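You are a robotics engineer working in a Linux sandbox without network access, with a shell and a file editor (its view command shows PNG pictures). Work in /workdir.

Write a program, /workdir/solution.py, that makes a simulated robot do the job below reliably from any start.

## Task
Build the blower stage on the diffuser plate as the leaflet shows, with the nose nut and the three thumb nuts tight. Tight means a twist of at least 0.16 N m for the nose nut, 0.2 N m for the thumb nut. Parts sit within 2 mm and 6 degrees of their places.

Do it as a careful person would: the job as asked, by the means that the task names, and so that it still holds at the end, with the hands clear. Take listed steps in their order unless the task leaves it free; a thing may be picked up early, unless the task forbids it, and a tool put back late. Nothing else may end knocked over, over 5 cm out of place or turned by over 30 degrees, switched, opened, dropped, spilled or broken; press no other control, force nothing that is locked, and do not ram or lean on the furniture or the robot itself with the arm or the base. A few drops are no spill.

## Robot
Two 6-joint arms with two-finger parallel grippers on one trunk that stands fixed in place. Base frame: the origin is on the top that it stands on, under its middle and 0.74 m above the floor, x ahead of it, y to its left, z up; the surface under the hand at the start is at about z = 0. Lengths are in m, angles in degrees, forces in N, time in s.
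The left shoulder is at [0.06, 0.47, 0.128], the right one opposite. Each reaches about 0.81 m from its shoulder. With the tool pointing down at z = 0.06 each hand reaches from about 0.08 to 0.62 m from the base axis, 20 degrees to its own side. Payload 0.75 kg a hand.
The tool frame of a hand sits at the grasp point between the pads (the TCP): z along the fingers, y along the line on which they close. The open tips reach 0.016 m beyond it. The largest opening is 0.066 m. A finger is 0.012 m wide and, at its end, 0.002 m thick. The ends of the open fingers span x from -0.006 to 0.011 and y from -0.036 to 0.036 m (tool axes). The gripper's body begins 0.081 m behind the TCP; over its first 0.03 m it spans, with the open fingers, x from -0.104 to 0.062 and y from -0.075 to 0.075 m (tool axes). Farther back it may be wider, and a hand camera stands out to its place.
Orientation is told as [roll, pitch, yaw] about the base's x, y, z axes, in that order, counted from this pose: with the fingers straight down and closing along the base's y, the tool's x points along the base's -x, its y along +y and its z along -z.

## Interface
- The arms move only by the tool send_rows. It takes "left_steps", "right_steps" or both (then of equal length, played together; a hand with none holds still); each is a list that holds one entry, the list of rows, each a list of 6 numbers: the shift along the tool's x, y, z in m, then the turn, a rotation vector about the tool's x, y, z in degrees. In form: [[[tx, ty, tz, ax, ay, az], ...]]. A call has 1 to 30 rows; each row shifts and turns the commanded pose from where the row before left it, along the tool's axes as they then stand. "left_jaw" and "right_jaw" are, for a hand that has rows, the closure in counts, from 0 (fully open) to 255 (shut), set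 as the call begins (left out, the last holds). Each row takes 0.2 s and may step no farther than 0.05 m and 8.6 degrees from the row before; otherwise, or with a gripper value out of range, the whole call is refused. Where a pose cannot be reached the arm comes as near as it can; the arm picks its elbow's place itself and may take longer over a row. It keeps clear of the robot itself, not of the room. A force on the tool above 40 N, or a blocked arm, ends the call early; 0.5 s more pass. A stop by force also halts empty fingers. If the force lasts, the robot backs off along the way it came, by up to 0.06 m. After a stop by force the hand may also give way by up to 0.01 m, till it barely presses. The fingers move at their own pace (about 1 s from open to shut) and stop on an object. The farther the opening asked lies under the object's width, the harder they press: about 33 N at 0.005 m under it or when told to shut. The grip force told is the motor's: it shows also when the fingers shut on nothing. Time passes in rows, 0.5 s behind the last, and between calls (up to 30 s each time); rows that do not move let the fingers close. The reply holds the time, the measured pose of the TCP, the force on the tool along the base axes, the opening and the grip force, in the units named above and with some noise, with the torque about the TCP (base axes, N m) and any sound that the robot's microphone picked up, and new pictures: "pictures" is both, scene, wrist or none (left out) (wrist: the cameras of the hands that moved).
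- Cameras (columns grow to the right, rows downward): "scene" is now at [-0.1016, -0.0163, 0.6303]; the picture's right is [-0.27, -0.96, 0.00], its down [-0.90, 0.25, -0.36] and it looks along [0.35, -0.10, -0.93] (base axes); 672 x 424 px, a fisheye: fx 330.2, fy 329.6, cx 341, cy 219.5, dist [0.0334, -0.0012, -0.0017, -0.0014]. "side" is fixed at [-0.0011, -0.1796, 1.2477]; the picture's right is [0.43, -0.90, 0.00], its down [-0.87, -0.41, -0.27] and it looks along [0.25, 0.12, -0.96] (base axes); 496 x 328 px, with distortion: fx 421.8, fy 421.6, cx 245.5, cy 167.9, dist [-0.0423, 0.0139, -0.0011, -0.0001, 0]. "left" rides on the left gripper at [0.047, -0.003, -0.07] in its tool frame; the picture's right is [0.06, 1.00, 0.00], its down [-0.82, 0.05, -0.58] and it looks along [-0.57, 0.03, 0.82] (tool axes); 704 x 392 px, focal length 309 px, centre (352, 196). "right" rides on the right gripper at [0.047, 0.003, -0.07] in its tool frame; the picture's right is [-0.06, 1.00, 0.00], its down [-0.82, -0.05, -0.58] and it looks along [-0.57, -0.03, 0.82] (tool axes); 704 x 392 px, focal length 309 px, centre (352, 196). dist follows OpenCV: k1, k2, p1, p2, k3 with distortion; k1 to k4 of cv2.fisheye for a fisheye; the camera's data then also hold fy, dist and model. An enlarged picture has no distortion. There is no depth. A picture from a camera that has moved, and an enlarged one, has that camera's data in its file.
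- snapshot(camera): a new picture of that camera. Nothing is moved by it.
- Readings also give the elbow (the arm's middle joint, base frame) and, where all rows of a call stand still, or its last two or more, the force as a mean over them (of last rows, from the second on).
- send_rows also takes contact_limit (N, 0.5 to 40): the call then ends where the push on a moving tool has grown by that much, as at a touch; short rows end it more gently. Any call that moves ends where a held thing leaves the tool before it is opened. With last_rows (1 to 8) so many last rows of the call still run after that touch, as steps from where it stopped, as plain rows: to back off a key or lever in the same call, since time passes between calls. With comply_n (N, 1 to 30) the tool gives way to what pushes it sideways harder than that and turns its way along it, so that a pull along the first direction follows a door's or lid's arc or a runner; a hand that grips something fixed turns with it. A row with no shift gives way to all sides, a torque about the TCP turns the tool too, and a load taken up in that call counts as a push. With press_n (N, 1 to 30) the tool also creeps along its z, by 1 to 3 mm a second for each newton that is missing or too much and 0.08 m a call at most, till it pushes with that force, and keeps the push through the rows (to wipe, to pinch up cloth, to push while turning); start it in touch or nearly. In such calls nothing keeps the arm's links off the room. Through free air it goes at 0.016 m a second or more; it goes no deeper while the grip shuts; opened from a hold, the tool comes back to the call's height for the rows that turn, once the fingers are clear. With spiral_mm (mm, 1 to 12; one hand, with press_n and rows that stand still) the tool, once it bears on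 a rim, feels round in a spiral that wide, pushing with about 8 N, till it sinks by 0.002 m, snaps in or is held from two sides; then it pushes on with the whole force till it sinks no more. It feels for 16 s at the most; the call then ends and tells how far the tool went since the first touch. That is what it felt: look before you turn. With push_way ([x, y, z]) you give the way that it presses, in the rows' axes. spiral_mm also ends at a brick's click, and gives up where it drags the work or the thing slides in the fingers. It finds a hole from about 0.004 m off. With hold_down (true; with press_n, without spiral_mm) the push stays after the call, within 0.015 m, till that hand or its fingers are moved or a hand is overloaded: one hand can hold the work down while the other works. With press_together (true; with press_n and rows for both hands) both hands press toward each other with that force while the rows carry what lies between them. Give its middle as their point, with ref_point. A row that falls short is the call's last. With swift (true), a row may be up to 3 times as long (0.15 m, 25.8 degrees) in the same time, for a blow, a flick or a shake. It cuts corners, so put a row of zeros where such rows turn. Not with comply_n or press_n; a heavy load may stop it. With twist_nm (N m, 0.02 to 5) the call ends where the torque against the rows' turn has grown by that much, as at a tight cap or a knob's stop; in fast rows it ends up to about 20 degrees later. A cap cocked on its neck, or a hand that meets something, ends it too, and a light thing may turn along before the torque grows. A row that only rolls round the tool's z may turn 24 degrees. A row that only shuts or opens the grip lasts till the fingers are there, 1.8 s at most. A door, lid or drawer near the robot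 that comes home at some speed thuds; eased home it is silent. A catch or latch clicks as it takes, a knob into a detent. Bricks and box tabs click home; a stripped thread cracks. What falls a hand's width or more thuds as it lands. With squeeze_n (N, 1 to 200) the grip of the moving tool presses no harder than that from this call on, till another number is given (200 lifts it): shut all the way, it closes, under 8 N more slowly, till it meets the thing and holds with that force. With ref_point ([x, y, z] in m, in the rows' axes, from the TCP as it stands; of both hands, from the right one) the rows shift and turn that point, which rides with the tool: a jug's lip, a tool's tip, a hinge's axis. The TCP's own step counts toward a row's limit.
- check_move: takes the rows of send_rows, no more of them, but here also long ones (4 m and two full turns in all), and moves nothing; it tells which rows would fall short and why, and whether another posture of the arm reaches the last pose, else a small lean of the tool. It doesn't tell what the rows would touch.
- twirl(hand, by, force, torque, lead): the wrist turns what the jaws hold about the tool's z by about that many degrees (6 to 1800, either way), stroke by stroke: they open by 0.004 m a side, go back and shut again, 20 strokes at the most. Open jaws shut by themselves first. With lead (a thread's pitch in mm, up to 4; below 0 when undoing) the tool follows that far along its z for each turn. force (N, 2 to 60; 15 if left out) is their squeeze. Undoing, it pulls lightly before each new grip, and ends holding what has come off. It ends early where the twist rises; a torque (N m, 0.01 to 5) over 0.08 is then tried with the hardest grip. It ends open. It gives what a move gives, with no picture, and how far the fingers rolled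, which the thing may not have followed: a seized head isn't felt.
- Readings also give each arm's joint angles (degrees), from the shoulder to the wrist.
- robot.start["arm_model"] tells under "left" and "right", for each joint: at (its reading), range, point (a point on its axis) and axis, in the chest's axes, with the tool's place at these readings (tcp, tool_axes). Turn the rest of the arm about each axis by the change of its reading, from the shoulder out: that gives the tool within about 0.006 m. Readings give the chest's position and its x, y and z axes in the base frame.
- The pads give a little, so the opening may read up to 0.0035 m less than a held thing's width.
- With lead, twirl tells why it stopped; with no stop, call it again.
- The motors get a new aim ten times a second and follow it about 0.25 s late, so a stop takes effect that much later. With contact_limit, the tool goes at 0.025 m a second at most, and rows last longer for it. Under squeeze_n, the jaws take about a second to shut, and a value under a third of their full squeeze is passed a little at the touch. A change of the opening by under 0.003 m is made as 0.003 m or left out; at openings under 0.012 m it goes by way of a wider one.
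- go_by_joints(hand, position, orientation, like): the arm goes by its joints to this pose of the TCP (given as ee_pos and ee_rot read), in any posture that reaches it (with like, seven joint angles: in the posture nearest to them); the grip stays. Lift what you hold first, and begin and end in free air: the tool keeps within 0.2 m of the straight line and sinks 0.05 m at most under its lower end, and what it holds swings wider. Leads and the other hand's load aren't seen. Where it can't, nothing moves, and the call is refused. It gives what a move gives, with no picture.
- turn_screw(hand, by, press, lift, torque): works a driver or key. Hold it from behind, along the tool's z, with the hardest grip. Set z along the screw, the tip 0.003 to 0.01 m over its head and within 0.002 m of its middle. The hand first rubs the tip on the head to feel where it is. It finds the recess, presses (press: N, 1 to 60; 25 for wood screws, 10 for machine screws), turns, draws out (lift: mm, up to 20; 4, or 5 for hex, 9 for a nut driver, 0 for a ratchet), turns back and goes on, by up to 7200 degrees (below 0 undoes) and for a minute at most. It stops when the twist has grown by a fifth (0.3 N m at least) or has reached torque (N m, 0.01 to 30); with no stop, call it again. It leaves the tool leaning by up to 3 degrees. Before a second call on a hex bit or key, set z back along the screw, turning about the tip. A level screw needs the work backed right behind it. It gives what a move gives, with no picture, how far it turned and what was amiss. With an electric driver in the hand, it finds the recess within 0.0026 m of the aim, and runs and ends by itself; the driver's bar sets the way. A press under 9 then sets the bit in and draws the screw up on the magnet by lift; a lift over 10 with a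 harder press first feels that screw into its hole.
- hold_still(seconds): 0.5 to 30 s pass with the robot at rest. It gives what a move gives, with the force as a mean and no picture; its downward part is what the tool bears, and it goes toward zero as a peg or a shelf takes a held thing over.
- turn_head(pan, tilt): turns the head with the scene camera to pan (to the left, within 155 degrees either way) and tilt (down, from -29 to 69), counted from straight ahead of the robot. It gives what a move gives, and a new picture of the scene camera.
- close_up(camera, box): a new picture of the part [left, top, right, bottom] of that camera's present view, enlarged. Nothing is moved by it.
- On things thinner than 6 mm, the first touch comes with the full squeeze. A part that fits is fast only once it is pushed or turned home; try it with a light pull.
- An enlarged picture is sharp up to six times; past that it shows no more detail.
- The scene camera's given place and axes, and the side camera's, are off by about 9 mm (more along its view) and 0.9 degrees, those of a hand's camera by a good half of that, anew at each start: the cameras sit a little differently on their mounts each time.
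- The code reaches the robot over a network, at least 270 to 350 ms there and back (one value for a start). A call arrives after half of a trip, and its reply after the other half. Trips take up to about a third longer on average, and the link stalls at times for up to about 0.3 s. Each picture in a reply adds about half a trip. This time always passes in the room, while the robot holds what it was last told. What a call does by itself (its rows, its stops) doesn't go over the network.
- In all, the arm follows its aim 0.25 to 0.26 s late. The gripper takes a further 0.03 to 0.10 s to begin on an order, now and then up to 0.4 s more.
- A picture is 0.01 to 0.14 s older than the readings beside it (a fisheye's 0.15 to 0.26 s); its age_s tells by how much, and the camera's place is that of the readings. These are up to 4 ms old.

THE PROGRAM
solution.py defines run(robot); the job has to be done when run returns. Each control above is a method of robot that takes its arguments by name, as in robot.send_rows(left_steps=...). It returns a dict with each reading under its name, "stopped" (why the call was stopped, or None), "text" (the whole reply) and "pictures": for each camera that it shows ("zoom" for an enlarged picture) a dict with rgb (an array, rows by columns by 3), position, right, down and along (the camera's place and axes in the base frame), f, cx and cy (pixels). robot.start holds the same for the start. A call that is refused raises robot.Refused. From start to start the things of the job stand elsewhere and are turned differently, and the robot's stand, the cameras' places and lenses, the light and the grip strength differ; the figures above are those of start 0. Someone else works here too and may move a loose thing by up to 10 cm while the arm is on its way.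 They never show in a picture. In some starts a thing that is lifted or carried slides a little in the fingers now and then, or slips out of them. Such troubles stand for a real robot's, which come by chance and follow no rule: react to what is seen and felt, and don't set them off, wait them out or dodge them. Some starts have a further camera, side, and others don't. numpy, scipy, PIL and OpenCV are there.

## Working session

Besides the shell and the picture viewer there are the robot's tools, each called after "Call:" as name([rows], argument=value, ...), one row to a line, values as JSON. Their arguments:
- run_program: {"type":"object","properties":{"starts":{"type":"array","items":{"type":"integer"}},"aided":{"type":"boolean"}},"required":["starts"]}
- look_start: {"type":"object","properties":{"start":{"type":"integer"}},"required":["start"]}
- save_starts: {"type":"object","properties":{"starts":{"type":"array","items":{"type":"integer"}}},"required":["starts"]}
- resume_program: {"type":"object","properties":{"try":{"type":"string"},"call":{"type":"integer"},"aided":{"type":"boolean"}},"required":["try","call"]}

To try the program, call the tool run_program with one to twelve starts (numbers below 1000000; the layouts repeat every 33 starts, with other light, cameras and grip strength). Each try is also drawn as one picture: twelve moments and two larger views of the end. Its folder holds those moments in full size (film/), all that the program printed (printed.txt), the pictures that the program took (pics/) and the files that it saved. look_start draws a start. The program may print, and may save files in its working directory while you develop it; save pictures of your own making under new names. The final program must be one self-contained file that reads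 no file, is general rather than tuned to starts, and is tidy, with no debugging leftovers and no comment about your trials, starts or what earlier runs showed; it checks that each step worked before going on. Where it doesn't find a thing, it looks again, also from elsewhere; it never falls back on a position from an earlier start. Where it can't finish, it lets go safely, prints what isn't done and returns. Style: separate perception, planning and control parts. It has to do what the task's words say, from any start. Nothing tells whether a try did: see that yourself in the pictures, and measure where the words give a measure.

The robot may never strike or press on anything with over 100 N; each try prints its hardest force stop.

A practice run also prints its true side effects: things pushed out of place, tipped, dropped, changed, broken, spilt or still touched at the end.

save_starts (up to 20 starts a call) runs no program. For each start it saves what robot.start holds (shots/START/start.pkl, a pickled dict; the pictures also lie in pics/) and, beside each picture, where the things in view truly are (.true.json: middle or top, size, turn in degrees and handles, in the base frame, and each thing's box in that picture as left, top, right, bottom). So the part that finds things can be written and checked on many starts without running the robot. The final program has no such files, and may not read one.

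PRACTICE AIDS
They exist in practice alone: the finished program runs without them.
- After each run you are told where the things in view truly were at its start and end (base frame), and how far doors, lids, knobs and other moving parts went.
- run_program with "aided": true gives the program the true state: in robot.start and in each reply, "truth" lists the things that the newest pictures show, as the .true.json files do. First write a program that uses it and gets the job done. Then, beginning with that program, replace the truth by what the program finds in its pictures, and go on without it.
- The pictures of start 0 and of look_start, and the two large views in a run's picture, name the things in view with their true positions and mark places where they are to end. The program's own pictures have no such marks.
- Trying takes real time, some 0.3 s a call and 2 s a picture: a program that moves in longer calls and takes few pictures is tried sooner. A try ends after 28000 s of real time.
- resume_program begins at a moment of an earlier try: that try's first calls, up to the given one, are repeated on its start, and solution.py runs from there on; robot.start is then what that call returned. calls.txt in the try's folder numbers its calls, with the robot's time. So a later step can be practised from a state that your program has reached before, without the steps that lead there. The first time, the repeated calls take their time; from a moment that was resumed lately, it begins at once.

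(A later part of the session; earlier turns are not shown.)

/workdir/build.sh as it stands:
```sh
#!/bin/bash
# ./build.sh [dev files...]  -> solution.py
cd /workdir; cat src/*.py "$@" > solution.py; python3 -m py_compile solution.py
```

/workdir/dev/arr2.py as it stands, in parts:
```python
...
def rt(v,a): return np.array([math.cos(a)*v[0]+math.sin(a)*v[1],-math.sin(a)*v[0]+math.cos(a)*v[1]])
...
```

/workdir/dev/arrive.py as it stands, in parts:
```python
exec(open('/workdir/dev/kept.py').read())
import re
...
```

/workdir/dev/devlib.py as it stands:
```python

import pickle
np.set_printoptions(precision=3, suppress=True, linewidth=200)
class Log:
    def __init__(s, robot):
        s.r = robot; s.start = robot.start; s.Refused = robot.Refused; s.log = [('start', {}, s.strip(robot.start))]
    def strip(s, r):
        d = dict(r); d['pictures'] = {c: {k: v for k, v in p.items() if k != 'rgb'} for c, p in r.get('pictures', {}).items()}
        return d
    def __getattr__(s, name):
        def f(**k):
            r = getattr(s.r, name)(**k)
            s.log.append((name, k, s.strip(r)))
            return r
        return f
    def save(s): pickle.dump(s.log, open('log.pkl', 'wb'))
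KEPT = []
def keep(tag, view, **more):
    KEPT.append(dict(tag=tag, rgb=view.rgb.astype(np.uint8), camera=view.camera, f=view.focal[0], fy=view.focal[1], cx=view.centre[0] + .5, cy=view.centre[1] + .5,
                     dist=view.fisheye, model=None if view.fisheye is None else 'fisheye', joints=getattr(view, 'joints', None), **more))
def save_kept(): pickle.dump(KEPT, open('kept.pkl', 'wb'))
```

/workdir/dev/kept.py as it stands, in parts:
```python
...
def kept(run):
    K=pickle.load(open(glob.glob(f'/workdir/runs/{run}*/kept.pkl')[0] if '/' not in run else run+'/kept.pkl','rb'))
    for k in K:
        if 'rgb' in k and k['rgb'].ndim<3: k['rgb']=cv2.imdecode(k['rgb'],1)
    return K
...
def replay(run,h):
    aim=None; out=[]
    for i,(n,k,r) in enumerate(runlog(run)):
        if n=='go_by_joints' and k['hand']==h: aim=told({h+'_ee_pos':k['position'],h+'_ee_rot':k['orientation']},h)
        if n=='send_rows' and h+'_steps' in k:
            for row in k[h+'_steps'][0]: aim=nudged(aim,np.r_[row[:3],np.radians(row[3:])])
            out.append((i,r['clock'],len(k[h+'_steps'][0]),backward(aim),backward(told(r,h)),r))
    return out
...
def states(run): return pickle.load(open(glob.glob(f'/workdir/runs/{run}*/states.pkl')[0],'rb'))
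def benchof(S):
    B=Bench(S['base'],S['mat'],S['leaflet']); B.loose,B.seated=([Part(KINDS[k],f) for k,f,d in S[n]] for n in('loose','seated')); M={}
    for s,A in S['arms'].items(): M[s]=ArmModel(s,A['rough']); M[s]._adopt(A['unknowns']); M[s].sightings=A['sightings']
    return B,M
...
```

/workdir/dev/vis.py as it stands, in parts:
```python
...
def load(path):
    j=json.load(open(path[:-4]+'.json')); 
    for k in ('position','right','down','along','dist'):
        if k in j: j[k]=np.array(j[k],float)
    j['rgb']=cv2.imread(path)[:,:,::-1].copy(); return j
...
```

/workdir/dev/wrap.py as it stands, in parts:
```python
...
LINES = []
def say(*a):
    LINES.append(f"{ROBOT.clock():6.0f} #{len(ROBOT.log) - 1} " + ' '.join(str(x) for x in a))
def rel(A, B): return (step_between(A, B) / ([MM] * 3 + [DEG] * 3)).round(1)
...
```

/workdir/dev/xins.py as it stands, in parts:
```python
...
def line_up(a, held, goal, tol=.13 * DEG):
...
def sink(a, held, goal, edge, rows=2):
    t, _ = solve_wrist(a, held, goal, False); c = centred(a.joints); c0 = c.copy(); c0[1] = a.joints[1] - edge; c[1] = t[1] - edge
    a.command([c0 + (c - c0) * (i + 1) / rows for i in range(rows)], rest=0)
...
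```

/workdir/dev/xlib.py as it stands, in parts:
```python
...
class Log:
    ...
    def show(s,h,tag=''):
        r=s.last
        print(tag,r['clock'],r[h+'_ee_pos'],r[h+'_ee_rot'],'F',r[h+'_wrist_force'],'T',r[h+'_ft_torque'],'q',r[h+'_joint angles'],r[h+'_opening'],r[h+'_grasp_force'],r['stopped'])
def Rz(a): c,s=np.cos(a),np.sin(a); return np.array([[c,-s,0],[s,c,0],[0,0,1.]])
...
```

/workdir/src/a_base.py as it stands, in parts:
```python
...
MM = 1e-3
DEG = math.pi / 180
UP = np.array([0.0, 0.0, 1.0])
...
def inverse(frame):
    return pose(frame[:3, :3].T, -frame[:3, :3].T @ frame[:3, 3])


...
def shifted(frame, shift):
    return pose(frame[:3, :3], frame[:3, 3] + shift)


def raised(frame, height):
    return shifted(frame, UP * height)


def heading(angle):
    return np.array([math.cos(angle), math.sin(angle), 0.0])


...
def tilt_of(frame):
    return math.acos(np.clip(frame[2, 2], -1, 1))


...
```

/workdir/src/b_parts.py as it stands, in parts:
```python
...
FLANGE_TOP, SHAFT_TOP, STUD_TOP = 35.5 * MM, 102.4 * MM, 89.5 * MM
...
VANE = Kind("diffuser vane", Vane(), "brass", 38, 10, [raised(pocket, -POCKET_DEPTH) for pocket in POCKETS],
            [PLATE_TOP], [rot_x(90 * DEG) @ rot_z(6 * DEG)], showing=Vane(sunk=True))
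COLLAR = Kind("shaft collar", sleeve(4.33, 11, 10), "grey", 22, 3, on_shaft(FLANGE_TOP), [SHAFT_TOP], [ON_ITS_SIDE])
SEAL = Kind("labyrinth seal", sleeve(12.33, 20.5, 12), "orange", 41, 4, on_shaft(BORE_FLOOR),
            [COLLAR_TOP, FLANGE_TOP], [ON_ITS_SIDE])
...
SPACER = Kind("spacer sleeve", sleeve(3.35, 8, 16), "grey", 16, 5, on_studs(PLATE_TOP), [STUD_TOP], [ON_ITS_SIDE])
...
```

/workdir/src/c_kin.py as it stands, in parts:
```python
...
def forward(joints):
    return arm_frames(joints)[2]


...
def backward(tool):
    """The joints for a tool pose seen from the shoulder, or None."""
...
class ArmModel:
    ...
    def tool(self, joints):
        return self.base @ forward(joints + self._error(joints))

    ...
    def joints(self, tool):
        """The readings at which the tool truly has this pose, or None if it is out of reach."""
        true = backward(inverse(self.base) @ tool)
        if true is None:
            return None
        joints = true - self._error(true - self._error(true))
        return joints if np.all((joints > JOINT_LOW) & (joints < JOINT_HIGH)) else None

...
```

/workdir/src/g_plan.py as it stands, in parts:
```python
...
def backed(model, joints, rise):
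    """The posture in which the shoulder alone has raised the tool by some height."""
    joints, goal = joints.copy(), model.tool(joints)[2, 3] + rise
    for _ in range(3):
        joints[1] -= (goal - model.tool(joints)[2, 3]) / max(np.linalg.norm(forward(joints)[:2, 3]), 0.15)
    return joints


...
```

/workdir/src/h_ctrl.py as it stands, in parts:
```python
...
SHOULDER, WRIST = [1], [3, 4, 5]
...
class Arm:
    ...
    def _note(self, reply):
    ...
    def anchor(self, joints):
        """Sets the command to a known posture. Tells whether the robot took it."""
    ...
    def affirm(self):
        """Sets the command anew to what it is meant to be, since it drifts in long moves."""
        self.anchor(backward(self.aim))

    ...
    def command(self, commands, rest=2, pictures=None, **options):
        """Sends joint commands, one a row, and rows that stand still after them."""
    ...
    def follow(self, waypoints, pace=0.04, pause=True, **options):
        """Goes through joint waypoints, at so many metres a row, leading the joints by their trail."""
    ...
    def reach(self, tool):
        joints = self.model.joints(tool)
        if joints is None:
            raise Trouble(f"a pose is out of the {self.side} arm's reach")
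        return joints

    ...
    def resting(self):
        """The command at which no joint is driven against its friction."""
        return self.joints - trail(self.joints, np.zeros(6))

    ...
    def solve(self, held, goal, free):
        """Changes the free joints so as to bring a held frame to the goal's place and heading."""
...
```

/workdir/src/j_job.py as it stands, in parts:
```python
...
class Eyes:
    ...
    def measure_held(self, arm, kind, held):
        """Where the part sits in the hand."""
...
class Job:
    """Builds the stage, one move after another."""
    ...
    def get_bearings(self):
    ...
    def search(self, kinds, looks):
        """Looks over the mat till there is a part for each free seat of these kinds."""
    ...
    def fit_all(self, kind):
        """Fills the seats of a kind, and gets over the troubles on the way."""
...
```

View /workdir/v/a.png

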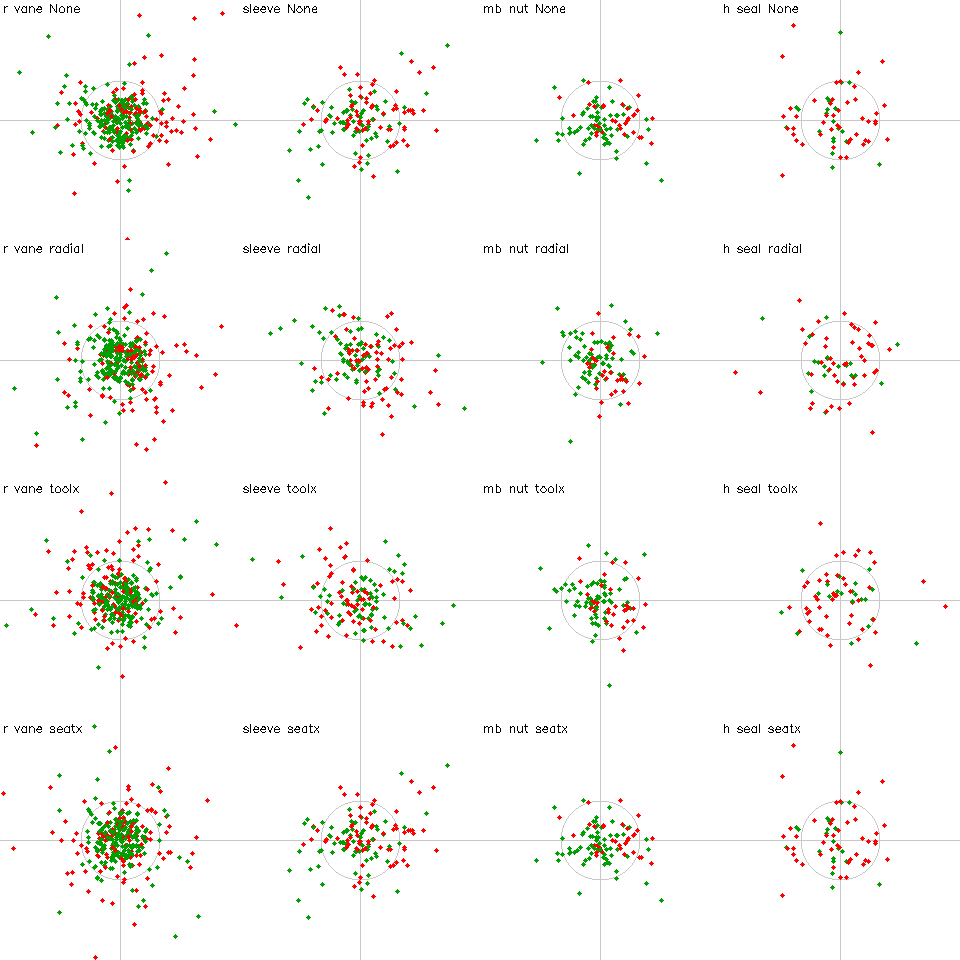

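```bash
cd /workdir && cat > dev/arr3.py <<'EOF'
exec(open('/workdir/dev/arr2.py').read().split('groups=')[0])
X=[r for r in R if not r['ok'] and r['kind'] in('diffuser vane','spacer sleeve','thumb nut','labyrinth seal') and r['z1']>-.8]
for lo,hi in((20,42),(42,55),(55,75),(75,100),(100,170)):
    Y=[r for r in X if lo<=r['q'][2]<hi]; A=[r for r in R if lo<=r['q'][2]<hi and r['n']==0 and r['kind'] in('diffuser vane','spacer sleeve','thumb nut')]
    dq=np.array([r['dq'] for r in Y]); D=np.array([rt(r['end']-r['pred'],r['radial']) for r in Y])
    print(lo,hi,len(Y),'dq',dq.mean(0),dq.std(0),'drift',D.mean(0),D.std(0),'first ok',len(A),np.mean([r['ok'] for r in A]).round(2))
for r in X[::12]: print(r['run'],r['call'],r['kind'][-5:],r['q'][1:3],r['z0'],r['z1'],r['dq'],rt(r['end']-r['pred'],r['radial']))
EOF
python3 dev/arr3.py; cat > dev/tr.py <<'EOF'
exec(open('/workdir/dev/kept.py').read())
run,h,a,b=sys.argv[1],sys.argv[2],int(sys.argv[3]),int(sys.argv[4])
np.set_printoptions(precision=2)
S=states(run); M=benchof([s for t,s in S if s['call']<=a][-1])[1][h]
for i,c,n,qa,q,r in replay(run,h):
    if a<=i<=b: print(i,c,n,q/DEG,(qa-q)/DEG,(M.tool(q)[:3,3]/MM).round(1),r[h+'_wrist_force'],r['stopped'] or '')
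EOF
python3 dev/tr.py 036_start46 right 964 979
```

```text
20 42 25 dq [ 0.    0.57 -0.18  0.02 -0.1  -0.01] [0.08 0.4  0.45 0.17 0.25 0.06] drift [1.06 0.09] [0.73 0.47] first ok 48 0.77
42 55 54 dq [-0.01  0.48 -0.07  0.   -0.08 -0.01] [0.05 0.28 0.26 0.1  0.23 0.05] drift [ 0.64 -0.15] [0.54 0.31] first ok 50 0.7
55 75 82 dq [ 0.    0.55 -0.11 -0.    0.01 -0.02] [0.04 0.24 0.21 0.09 0.18 0.06] drift [0.54 0.  ] [0.52 0.52] first ok 104 0.74
75 100 49 dq [ 0.01  0.74 -0.08 -0.02 -0.01  0.02] [0.04 0.2  0.12 0.15 0.19 0.09] drift [0.57 0.03] [0.61 0.48] first ok 87 0.76
100 170 26 dq [-0.01  0.74 -0.13 -0.03  0.05 -0.02] [0.06 0.37 0.13 0.16 0.26 0.13] drift [ 0.64 -0.19] [0.83 0.29] first ok 66 0.86
032_start33 113  vane [49.79 39.15] 3.6 0.2 [ 0.01  0.42 -0.15 -0.04 -0.18 -0.09] [ 1.29 -0.08]
032_start33 727 leeve [45.51 40.58] 6.6 2.5 [ 0.02  0.41 -0.01 -0.03  0.04 -0.03] [0.06 0.12]
032_start35 614 b nut [  8.77 100.7 ] 5.8 -0.4 [ 0.04  0.98 -0.13 -0.12 -0.14 -0.03] [ 1.22 -0.17]
032_start38 345  vane [39.64 59.1 ] 1.9 1.2 [ 0.04  0.03  0.09 -0.05  0.02  0.04] [-0.16  0.18]
032_start39 173  vane [54.4  34.02] 1.2 -0.0 [-0.12  0.37 -0.39  0.36  0.05 -0.07] [ 1.02 -0.05]
032_start40 76  vane [15.   99.12] 5.5 0.4 [-0.02  0.69  0.04 -0.07 -0.02  0.01] [ 0.05 -0.37]
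032_start40 476  vane [ 14.66 101.79] 4.3 0.4 [ 0.04  0.63 -0.11 -0.14  0.07  0.22] [ 0.44 -0.16]
032_start42 352  seal [46.52 51.1 ] 1.7 0.9 [-0.07  0.07  0.05 -0.04 -0.33 -0.07] [ 1.23 -0.97]
032_start44 309  seal [40.4  59.98] 7.4 1.3 [-0.    0.71 -0.09 -0.02  0.08  0.  ] [ 0.34 -0.1 ]
036_start45 252  vane [17.56 95.76] 7.5 0.5 [ 0.02  1.22 -0.26 -0.02  0.27  0.14] [0.48 0.01]
036_start45 663 leeve [39.99 51.91] 3.9 0.6 [-0.03  0.37  0.   -0.08 -0.03 -0.  ] [ 0.18 -0.61]
036_start46 507  seal [42.04 58.27] 1.7 0.7 [-0.04  0.14 -0.06 -0.    0.02 -0.04] [ 0.37 -0.36]
036_start48 391  seal [48.26 50.41] 0.9 0.4 [-0.06  0.19 -0.25  0.08  0.15 -0.07] [ 0.47 -0.33]
036_start50 327  vane [ 14.1  100.48] 5.4 0.1 [-0.05  1.   -0.37 -0.04  0.33 -0.03] [ 0.8  -0.46]
036_start50 839 b nut [28.26 70.96] 5.8 -0.5 [ 0.01  0.87 -0.22 -0.02  0.25  0.02] [-0.    0.04]
036_start52 253  vane [37.63 63.74] 3.5 0.2 [ 0.    0.52 -0.23  0.26  0.17 -0.2 ] [0.47 0.98]
036_start52 720 leeve [33.98 63.25] 3.9 0.4 [ 0.03  0.58 -0.36 -0.1   0.32  0.09] [ 0.31 -0.13]
036_start53 621 leeve [38.92 53.2 ] 4.0 2.8 [ 0.01  0.26 -0.25 -0.08  0.2   0.02] [ 0.41 -0.16]
036_start55 529 leeve [50.26 34.9 ] 5.1 0.3 [-0.01  0.57 -0.06  0.01  0.02 -0.04] [0.17 0.03]
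036_start56 672 leeve [36.73 57.91] 4.9 2.2 [-0.06  0.24  0.1   0.05 -0.14 -0.06] [ 0.35 -0.42]
964 1767.3 3 [  55.19   46.64   36.33   -3.2    89.02 -155.01] [ 0.06 -0.41 -0.45 -0.06  0.11 -0.  ] [ 94.2  -2.1 131.2] [-7.1, -10.9, -2.5] 
966 1769.0 1 [  55.36   46.09   38.37   -3.28   87.9  -154.76] [ 0.21 -3.55  1.08  0.04 -0.94  0.14] [ 91.9  -2.9 125.8] [9.8, 14.1, 1.7] 
968 1771.2 2 [  55.47   46.66   38.87   -3.25   87.37 -154.69] [ 0.   -0.2  -0.35  0.    0.09  0.06] [ 91.1  -2.  117.4] [0.8, 2.0, 3.0] 
969 1772.6 3 [  55.44   47.47   38.63   -3.22   87.57 -154.68] [ 0.02  0.29 -0.21 -0.03 -0.21 -0.01] [ 91.1  -2.2 110.6] [-9.6, -13.9, 3.0] 
970 1773.7 1 [  55.41   47.46   38.79   -3.21   87.19 -154.71] [ 0.05  0.49 -0.43 -0.04  0.19  0.01] [ 91.8  -1.7 109.9] [4.2, 7.1, 14.1] 
971 1774.8 1 [  55.41   47.74   38.36   -3.21   87.34 -154.71] [ 0.05  0.37  0.02 -0.04  0.03  0.02] [ 92.2  -1.1 109.4] [-6.5, -8.5, 4.2] 
972 1775.8 1 [  55.43   47.99   37.89   -3.26   87.7  -154.71] [ 0.04  0.3   0.48  0.01 -0.31  0.02] [ 92.3  -1.  109.4] [0.9, 1.2, 12.0] 
973 1776.8 1 [  55.41   47.91   38.17   -3.34   87.32 -154.72] [0.06 0.52 0.25 0.09 0.04 0.02] [ 93.   -0.9 108.8] [5.4, 6.5, 14.8] 
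974 1777.9 1 [  55.43   48.03   38.12   -3.48   87.2  -154.68] [ 0.04  0.55  0.33  0.23  0.15 -0.01] [ 93.5  -0.6 107.8] [-6.6, -9.2, 7.9] 
975 1779.2 2 [  55.43   48.44   37.53   -3.65   87.46 -154.78] [-0.    0.63  0.1   0.17 -0.26  0.1 ] [ 94.4  -0.3 106.9] [-6.9, -10.1, 5.9] 
976 1782.7 16 [55.04 49.49 38.08 -3.75 89.75 41.9 ] [  0.39  -0.42  -0.45   0.27  -2.55 113.16] [ 91.9 -11.2  92.8] [-6.0, -7.4, -7.0] stopped in row 13 (right hand): the force on the tool passed its limit at 40 N (the readings are from after the stop); the commanded pose is now the measured one
979 1786.2 1 [55.04 48.81 39.06 -3.71 88.74 41.83] [-0.   -1.48 -0.19 -0.02 -0.05  0.02] [ 92.2 -10.5  94.4] [5.1, 6.4, 1.8] 
```

```bash
cd /workdir
cat > dev/m_s.py <<'EOF'
MAXTR = 5
_enter = Job.enter; RNG = np.random.default_rng(5); DONE = {}
def pattern(name):
    if name == 'spiral':
        return [np.interp(k, [0, 1, 27], [.5, .9, .3]) * np.array([math.cos(k * .66), math.sin(k * .66)]) for k in range(28)] + [np.zeros(2)]
    pts, out = [np.zeros(2)], []
    for k in range(7): pts.append(.4 * np.array([math.cos(k * 154 * DEG), math.sin(k * 154 * DEG)]))
    for a, b in zip(pts, pts[1:]): out += [a + (b - a) * s / 4 + .3 * np.clip((b - a) / .15, -1, 1) for s in range(1, 5)]
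    return out + [np.zeros(2)]
def trial(j, arm, seat, top, name):
    kind, held = j.load; H = lambda: round(((arm.tool @ held)[2, 3] - top) / MM, 1); XY = lambda: (((arm.tool @ held) - seat)[:2, 3] / MM).round(1)
    arm.affirm(); arm.sink(held, top + 5 * MM, 1.5 * MM, 3)
    off = heading(RNG.uniform(0, 6.3)) * (0.8 if kind is SEAL else 1.8) * MM
    arm.line_up(held, shifted(seat, off + UP * (top - seat[2, 3] - MM)), 0.45 * MM)
    arm.sink(held, top - 4.5 * MM, 1.5 * MM, 3); z1, p1 = H(), XY(); t0 = ROBOT.clock(); extra = ''
    if z1 < -2.5: name = 'direct'
    elif name == 'built':
        r = ROBOT.send_rows(**{arm.side + '_steps': [[[0.] * 6] * 3]}, press_n=5, spiral_mm=3, push_way=(-arm.tool[2, :3]).round(3).tolist()); arm._note(r)
        extra = [l[:170] for l in r['text'].split('\n') if not l.startswith(('left_', 'right_', 'chest', 'head', 'clock'))]
        arm.aim = forward(arm.joints); arm.anchor(arm.resting())
    else:
        base = backward(arm.aim); base[3:5] = arm.solve(held, raised(seat, (arm.tool @ held)[2, 3] - seat[2, 3]), SHOULDER + WRIST)[3:5]
        arm.command([base + np.r_[0, 0, 0, p * DEG, 0] for p in pattern(name)], rest=0)
    z2, t1 = H(), ROBOT.clock(); arm.sink(held, top - 6.5 * MM, 1.5 * MM, 4); z3, p3 = H(), XY()
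    try: h2 = j.eyes.measure_held(arm, kind, held)
    except Trouble: h2 = held
    F = arm.tool @ h2
    say('TRIAL', kind.name[-4:], name, 'el', round(arm.joints[2] / DEG), z1, z2, z3, 'true', round((F[2, 3] - top) / MM, 1), 'tilt', round(tilt_of(F) / DEG, 1), 'swing', rel(held, h2)[3:5], p1, p3, round(t1 - t0), extra)
    arm.follow([backed(arm.model, arm.joints, top + (7 if kind is SEAL else 11) * MM - (arm.tool @ h2)[2, 3])], 0.006, rest=1)
    j.load = kind, j.eyes.measure_held(arm, kind, h2)
    if tilt_of(arm.tool @ j.load[1]) > 2 * DEG:
        arm.follow([backed(arm.model, arm.reach(raised(seat, top - seat[2, 3]) @ inverse(j.load[1])), (7 if kind is SEAL else 11) * MM)], rest=0)
def enter(j, arm, seat, top):
    kind = j.load[0]; key = (kind.name, tuple(seat[:2, 3].round(2)))
    if (kind in (SPACER, VANE) or top == FLANGE_TOP) and key not in DONE:
        DONE[key] = 1
        for k in range(15 if kind is SEAL else 6): trial(j, arm, seat, top, ('spiral', 'star', 'built')[k % 3])
    _enter(j, arm, seat, top)
Job.enter = enter
def main(j):
    VANE.seats = VANE.seats[:1]; SPACER.seats = SPACER.seats[:2]
    try:
        j.get_bearings(); j.search([VANE, COLLAR, SEAL, SPACER], 20)
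        for k in (COLLAR, SEAL, SPACER, VANE): j.fit_all(k)
    except Trouble as t: say('GIVEN UP', t); print(LINES[-1][:150])
EOF
./build.sh dev/devlib.py dev/wrap.py dev/m_s.py
```

```text
(no output)
```

Call:
run_program(starts=[13,21,23,9])

```text
start 13: the program ran to its end; ended at 641 s after 394 calls; force stops 0; side effects: stage seal is still touched; picture: runs/037_start13/film.png
truly, at the start (base frame, m): diffuser vane middle [0.229, 0.143, 0.011], turned -37.0 degrees; diffuser vane middle [0.228, 0.415, 0.011], turned 173.0 degrees; diffuser vane middle [0.144, -0.057, 0.011], turned 98.0 degrees; diffuser vane middle [0.171, 0.236, 0.011], turned -103.0 degrees; diffuser vane middle [0.273, 0.252, 0.011], turned -71.0 degrees; diffuser vane middle [0.363, 0.222, 0.011], turned 56.0 degrees; diffuser vane middle [0.214, 0.233, 0.011], turned -116.0 degrees; diffuser vane middle [0.151, 0.336, 0.011], turned -102.0 degrees; diffuser vane middle [0.381, 0.276, 0.011], turned -77.0 degrees; shaft collar middle [0.501, 0.418, 0.005], turned -80.0 degrees; labyrinth seal middle [0.371, 0.354, 0.006], turned -121.0 degrees; stage impeller middle [0.604, 0.263, 0.023], turned -166.0 degrees; inlet shroud middle [0.481, -0.411, 0.023], turned -114.0 degrees; spacer sleeve middle [0.331, -0.139, 0.008], turned 160.0 degrees; spacer sleeve middle [0.28, -0.264, 0.008], turned 58.0 degrees; spacer sleeve middle [0.376, -0.146, 0.008], turned -78.0 degrees
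truly, at the end (base frame, m): diffuser vane middle [0.229, 0.143, 0.011], turned -37.0 degrees; diffuser vane middle [0.228, 0.415, 0.011], turned 173.0 degrees; diffuser vane middle [0.144, -0.057, 0.011], turned 98.0 degrees; diffuser vane middle [0.171, 0.236, 0.011], turned -103.0 degrees; diffuser vane middle [0.273, 0.252, 0.011], turned -71.0 degrees; diffuser vane middle [0.363, 0.222, 0.011], turned 56.0 degrees; diffuser vane middle [0.214, 0.233, 0.011], turned -116.0 degrees; diffuser vane middle [0.151, 0.336, 0.011], turned -102.0 degrees; diffuser vane middle [0.381, 0.276, 0.011], turned -77.0 degrees; shaft collar middle [0.31, 0.0, 0.041], turned 163.0 degrees; labyrinth seal middle [0.096, -0.006, 0.013], turned -130.0 degrees; stage impeller middle [0.604, 0.263, 0.023], turned -166.0 degrees; inlet shroud middle [0.481, -0.411, 0.023], turned -114.0 degrees; spacer sleeve middle [0.331, -0.139, 0.008], turned 160.0 degrees; spacer sleeve middle [0.28, -0.264, 0.008], turned 58.0 degrees; spacer sleeve middle [0.376, -0.146, 0.008], turned -78.0 degrees
   596 #366 TROUBLE the labyrinth seal did not go in
   610 #372 TROUBLE the left arm was stopped: it fell short
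   617 #377 TROUBLE the left arm was stopped: it fell short
   624 #382 TROUBLE the left arm was stopped: it fell short
   632 #387 TROUBLE the left arm was stopped: it fell short
   641 #394 TROUBLE the left arm was stopped: it fell short
run
    main(JOB)
    ~~~~^^^^^
  File "solution.py", line 2377, in main
    for k in (COLLAR, SEAL, SPACER, VANE): j.fit_all(k)
                                           ~~~~~~~~~^^^
  File "solution.py", line 2172, in fit_all
    self.recover(trouble)
    ~~~~~~~~~~~~^^^^^^^^^
  File "solution.py", line 2256, in g
    if before: before(*a, **k)
               ~~~~~~^^^^^^^^^
  File "solution.py", line 2301, in _tr
    if LAST['n'] > globals().get('MAXTR', 99): raise SystemError('dev abort')
                                               ^^^^^^^^^^^^^^^^^^^^^^^^^^^^^^
SystemError: dev abort

clock 640.9 calls 395 pics 84 real 1382 cpu 25 seated 1

start 21: the program ran to its end; ended at 1123 s after 719 calls; force stops 0; side effects: none; picture: runs/037_start21/film.png
truly, at the start (base frame, m): diffuser vane middle [0.169, 0.227, 0.011], turned 31.0 degrees; diffuser vane middle [0.075, 0.085, 0.011], turned -139.0 degrees; diffuser vane middle [0.199, 0.139, 0.011], turned 60.0 degrees; diffuser vane middle [0.4, -0.132, 0.011], turned -113.0 degrees; diffuser vane middle [0.483, 0.341, 0.011], turned -35.0 degrees; diffuser vane middle [0.277, 0.35, 0.011], turned -56.0 degrees; diffuser vane middle [0.055, -0.083, 0.011], turned -5.0 degrees; diffuser vane middle [0.184, 0.364, 0.011], turned -63.0 degrees; diffuser vane middle [0.25, 0.286, 0.011], turned 154.0 degrees; shaft collar middle [0.251, 0.132, 0.005], turned -27.0 degrees; labyrinth seal middle [0.324, 0.261, 0.006], turned -167.0 degrees; stage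 impeller middle [0.361, 0.139, 0.023], turned -101.0 degrees; inlet shroud middle [0.353, -0.381, 0.023], turned 177.0 degrees; spacer sleeve middle [0.124, -0.012, 0.008], turned 168.0 degrees; spacer sleeve middle [0.116, -0.055, 0.008], turned -24.0 degrees; spacer sleeve middle [0.171, -0.388, 0.008], turned 71.0 degrees
truly, at the end (base frame, m): diffuser vane middle [0.169, 0.227, 0.011], turned 31.0 degrees; diffuser vane middle [0.075, 0.085, 0.011], turned -139.0 degrees; diffuser vane middle [0.199, 0.139, 0.011], turned 60.0 degrees; diffuser vane middle [0.321, -0.052, 0.055], turned 55.0 degrees; diffuser vane middle [0.483, 0.341, 0.011], turned -35.0 degrees; diffuser vane middle [0.277, 0.35, 0.011], turned -56.0 degrees; diffuser vane middle [0.055, -0.083, 0.011], turned -5.0 degrees; diffuser vane middle [0.184, 0.364, 0.011], turned -63.0 degrees; diffuser vane middle [0.25, 0.286, 0.011], turned 154.0 degrees; shaft collar middle [0.26, -0.051, 0.041], turned -34.0 degrees; labyrinth seal middle [0.26, -0.05, 0.038], turned -23.0 degrees; stage impeller middle [0.361, 0.139, 0.023], turned -101.0 degrees; inlet shroud middle [0.353, -0.381, 0.023], turned 177.0 degrees; spacer sleeve middle [0.213, 0.032, 0.058], turned 107.0 degrees; spacer sleeve middle [0.354, -0.05, 0.058], turned 36.0 degrees; spacer sleeve middle [0.171, -0.388, 0.008], turned 71.0 degrees
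   566 #344 TROUBLE the labyrinth seal did not go in
   600 #362 TROUBLE the left arm was stopped: stopped in row 1 (left hand): the held thing left the tool; the commanded pose is no
clock 1123.1 calls 720 pics 143 real 2321 cpu 39 seated 5

start 23: the program ran to its end; ended at 916 s after 558 calls; force stops 0; side effects: none; picture: runs/037_start23/film.png
truly, at the start (base frame, m): diffuser vane middle [0.445, 0.339, 0.011], turned -147.0 degrees; diffuser vane middle [0.31, 0.123, 0.011], turned -83.0 degrees; diffuser vane middle [0.132, 0.272, 0.011], turned -11.0 degrees; diffuser vane middle [0.023, 0.339, 0.011], turned 90.0 degrees; diffuser vane middle [0.332, 0.24, 0.011], turned 116.0 degrees; diffuser vane middle [0.0, 0.104, 0.011], turned -67.0 degrees; diffuser vane middle [0.132, 0.336, 0.011], turned 5.0 degrees; diffuser vane middle [0.412, 0.117, 0.011], turned 75.0 degrees; diffuser vane middle [0.362, 0.186, 0.011], turned 11.0 degrees; shaft collar middle [0.242, 0.211, 0.005], turned 85.0 degrees; labyrinth seal middle [0.172, 0.198, 0.006], turned 6.0 degrees; stage impeller middle [0.33, 0.454, 0.023], turned 172.0 degrees; inlet shroud middle [0.363, -0.455, 0.023], turned 57.0 degrees; spacer sleeve middle [0.083, -0.086, 0.008], turned -161.0 degrees; spacer sleeve middle [0.292, -0.222, 0.008], turned -120.0 degrees; spacer sleeve middle [0.259, -0.299, 0.008], turned -100.0 degrees
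truly, at the end (base frame, m): diffuser vane middle [0.31, 0.123, 0.011], turned -83.0 degrees; diffuser vane middle [0.132, 0.272, 0.011], turned -11.0 degrees; diffuser vane middle [0.023, 0.339, 0.011], turned 90.0 degrees; diffuser vane middle [0.332, 0.24, 0.011], turned 116.0 degrees; diffuser vane middle [0.0, 0.104, 0.011], turned -67.0 degrees; diffuser vane middle [0.132, 0.336, 0.011], turned 5.0 degrees; diffuser vane middle [0.412, 0.117, 0.011], turned 75.0 degrees; diffuser vane middle [0.32, -0.052, 0.055], turned 55.0 degrees; shaft collar middle [0.26, -0.05, 0.041], turned 149.0 degrees; labyrinth seal middle [0.26, -0.05, 0.038], turned 69.0 degrees; stage impeller middle [0.33, 0.454, 0.023], turned 172.0 degrees; inlet shroud middle [0.363, -0.455, 0.023], turned 57.0 degrees; spacer sleeve middle [0.083, -0.086, 0.008], turned -161.0 degrees; spacer sleeve middle [0.354, -0.051, 0.058], turned -90.0 degrees; nose nut middle [0.058, 0.136, 0.011], turned -160.0 degrees; thumb nut middle [0.06, -0.346, 0.008], turned 54.0 degrees
clock 915.7 calls 559 pics 120 real 1867 cpu 31 seated 5

start 9: the program ran to its end; ended at 1208 s after 702 calls; force stops 0; side effects: none; picture: runs/037_start9/film.png
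truly, at the start (base frame, m): diffuser vane middle [0.212, 0.142, 0.011], turned 79.0 degrees; diffuser vane middle [0.299, 0.081, 0.011], turned -159.0 degrees; diffuser vane middle [0.293, 0.375, 0.011], turned 145.0 degrees; diffuser vane middle [0.414, 0.003, 0.011], turned -21.0 degrees; diffuser vane middle [0.326, 0.133, 0.011], turned 23.0 degrees; diffuser vane middle [0.06, 0.184, 0.011], turned -60.0 degrees; diffuser vane middle [0.055, -0.094, 0.011], turned -113.0 degrees; diffuser vane middle [0.245, 0.036, 0.011], turned 168.0 degrees; diffuser vane middle [0.094, 0.038, 0.011], turned -70.0 degrees; shaft collar middle [0.175, 0.27, 0.005], turned 122.0 degrees; labyrinth seal middle [0.316, 0.293, 0.006], turned -148.0 degrees; stage impeller middle [0.487, 0.2, 0.023], turned 71.0 degrees; inlet shroud middle [0.332, -0.565, 0.023], turned -143.0 degrees; spacer sleeve middle [0.354, 0.069, 0.008], turned 87.0 degrees; spacer sleeve middle [0.431, -0.193, 0.008], turned 110.0 degrees; spacer sleeve middle [0.291, -0.405, 0.008], turned -89.0 degrees
truly, at the end (base frame, m): diffuser vane middle [0.212, 0.142, 0.011], turned 79.0 degrees; diffuser vane middle [0.299, 0.081, 0.011], turned -159.0 degrees; diffuser vane middle [0.293, 0.375, 0.011], turned 145.0 degrees; diffuser vane middle [0.32, -0.103, 0.055], turned 55.0 degrees; diffuser vane middle [0.326, 0.133, 0.011], turned 23.0 degrees; diffuser vane middle [0.06, 0.184, 0.011], turned -60.0 degrees; diffuser vane middle [0.055, -0.094, 0.011], turned -113.0 degrees; diffuser vane middle [0.245, 0.036, 0.011], turned 168.0 degrees; diffuser vane middle [0.094, 0.038, 0.011], turned -70.0 degrees; shaft collar middle [0.26, -0.1, 0.041], turned -56.0 degrees; labyrinth seal middle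 [0.26, -0.1, 0.038], turned -22.0 degrees; stage impeller middle [0.487, 0.2, 0.023], turned 71.0 degrees; inlet shroud middle [0.332, -0.565, 0.023], turned -143.0 degrees; spacer sleeve middle [0.213, -0.018, 0.058], turned 178.0 degrees; spacer sleeve middle [0.353, -0.1, 0.058], turned 80.0 degrees; spacer sleeve middle [0.291, -0.405, 0.008], turned -89.0 degrees
   130 #43 TROUBLE the shaft collar is no longer where it was
   651 #357 TROUBLE the labyrinth seal did not go in
clock 1207.4 calls 703 pics 139 real 2443 cpu 38 seated 5
```

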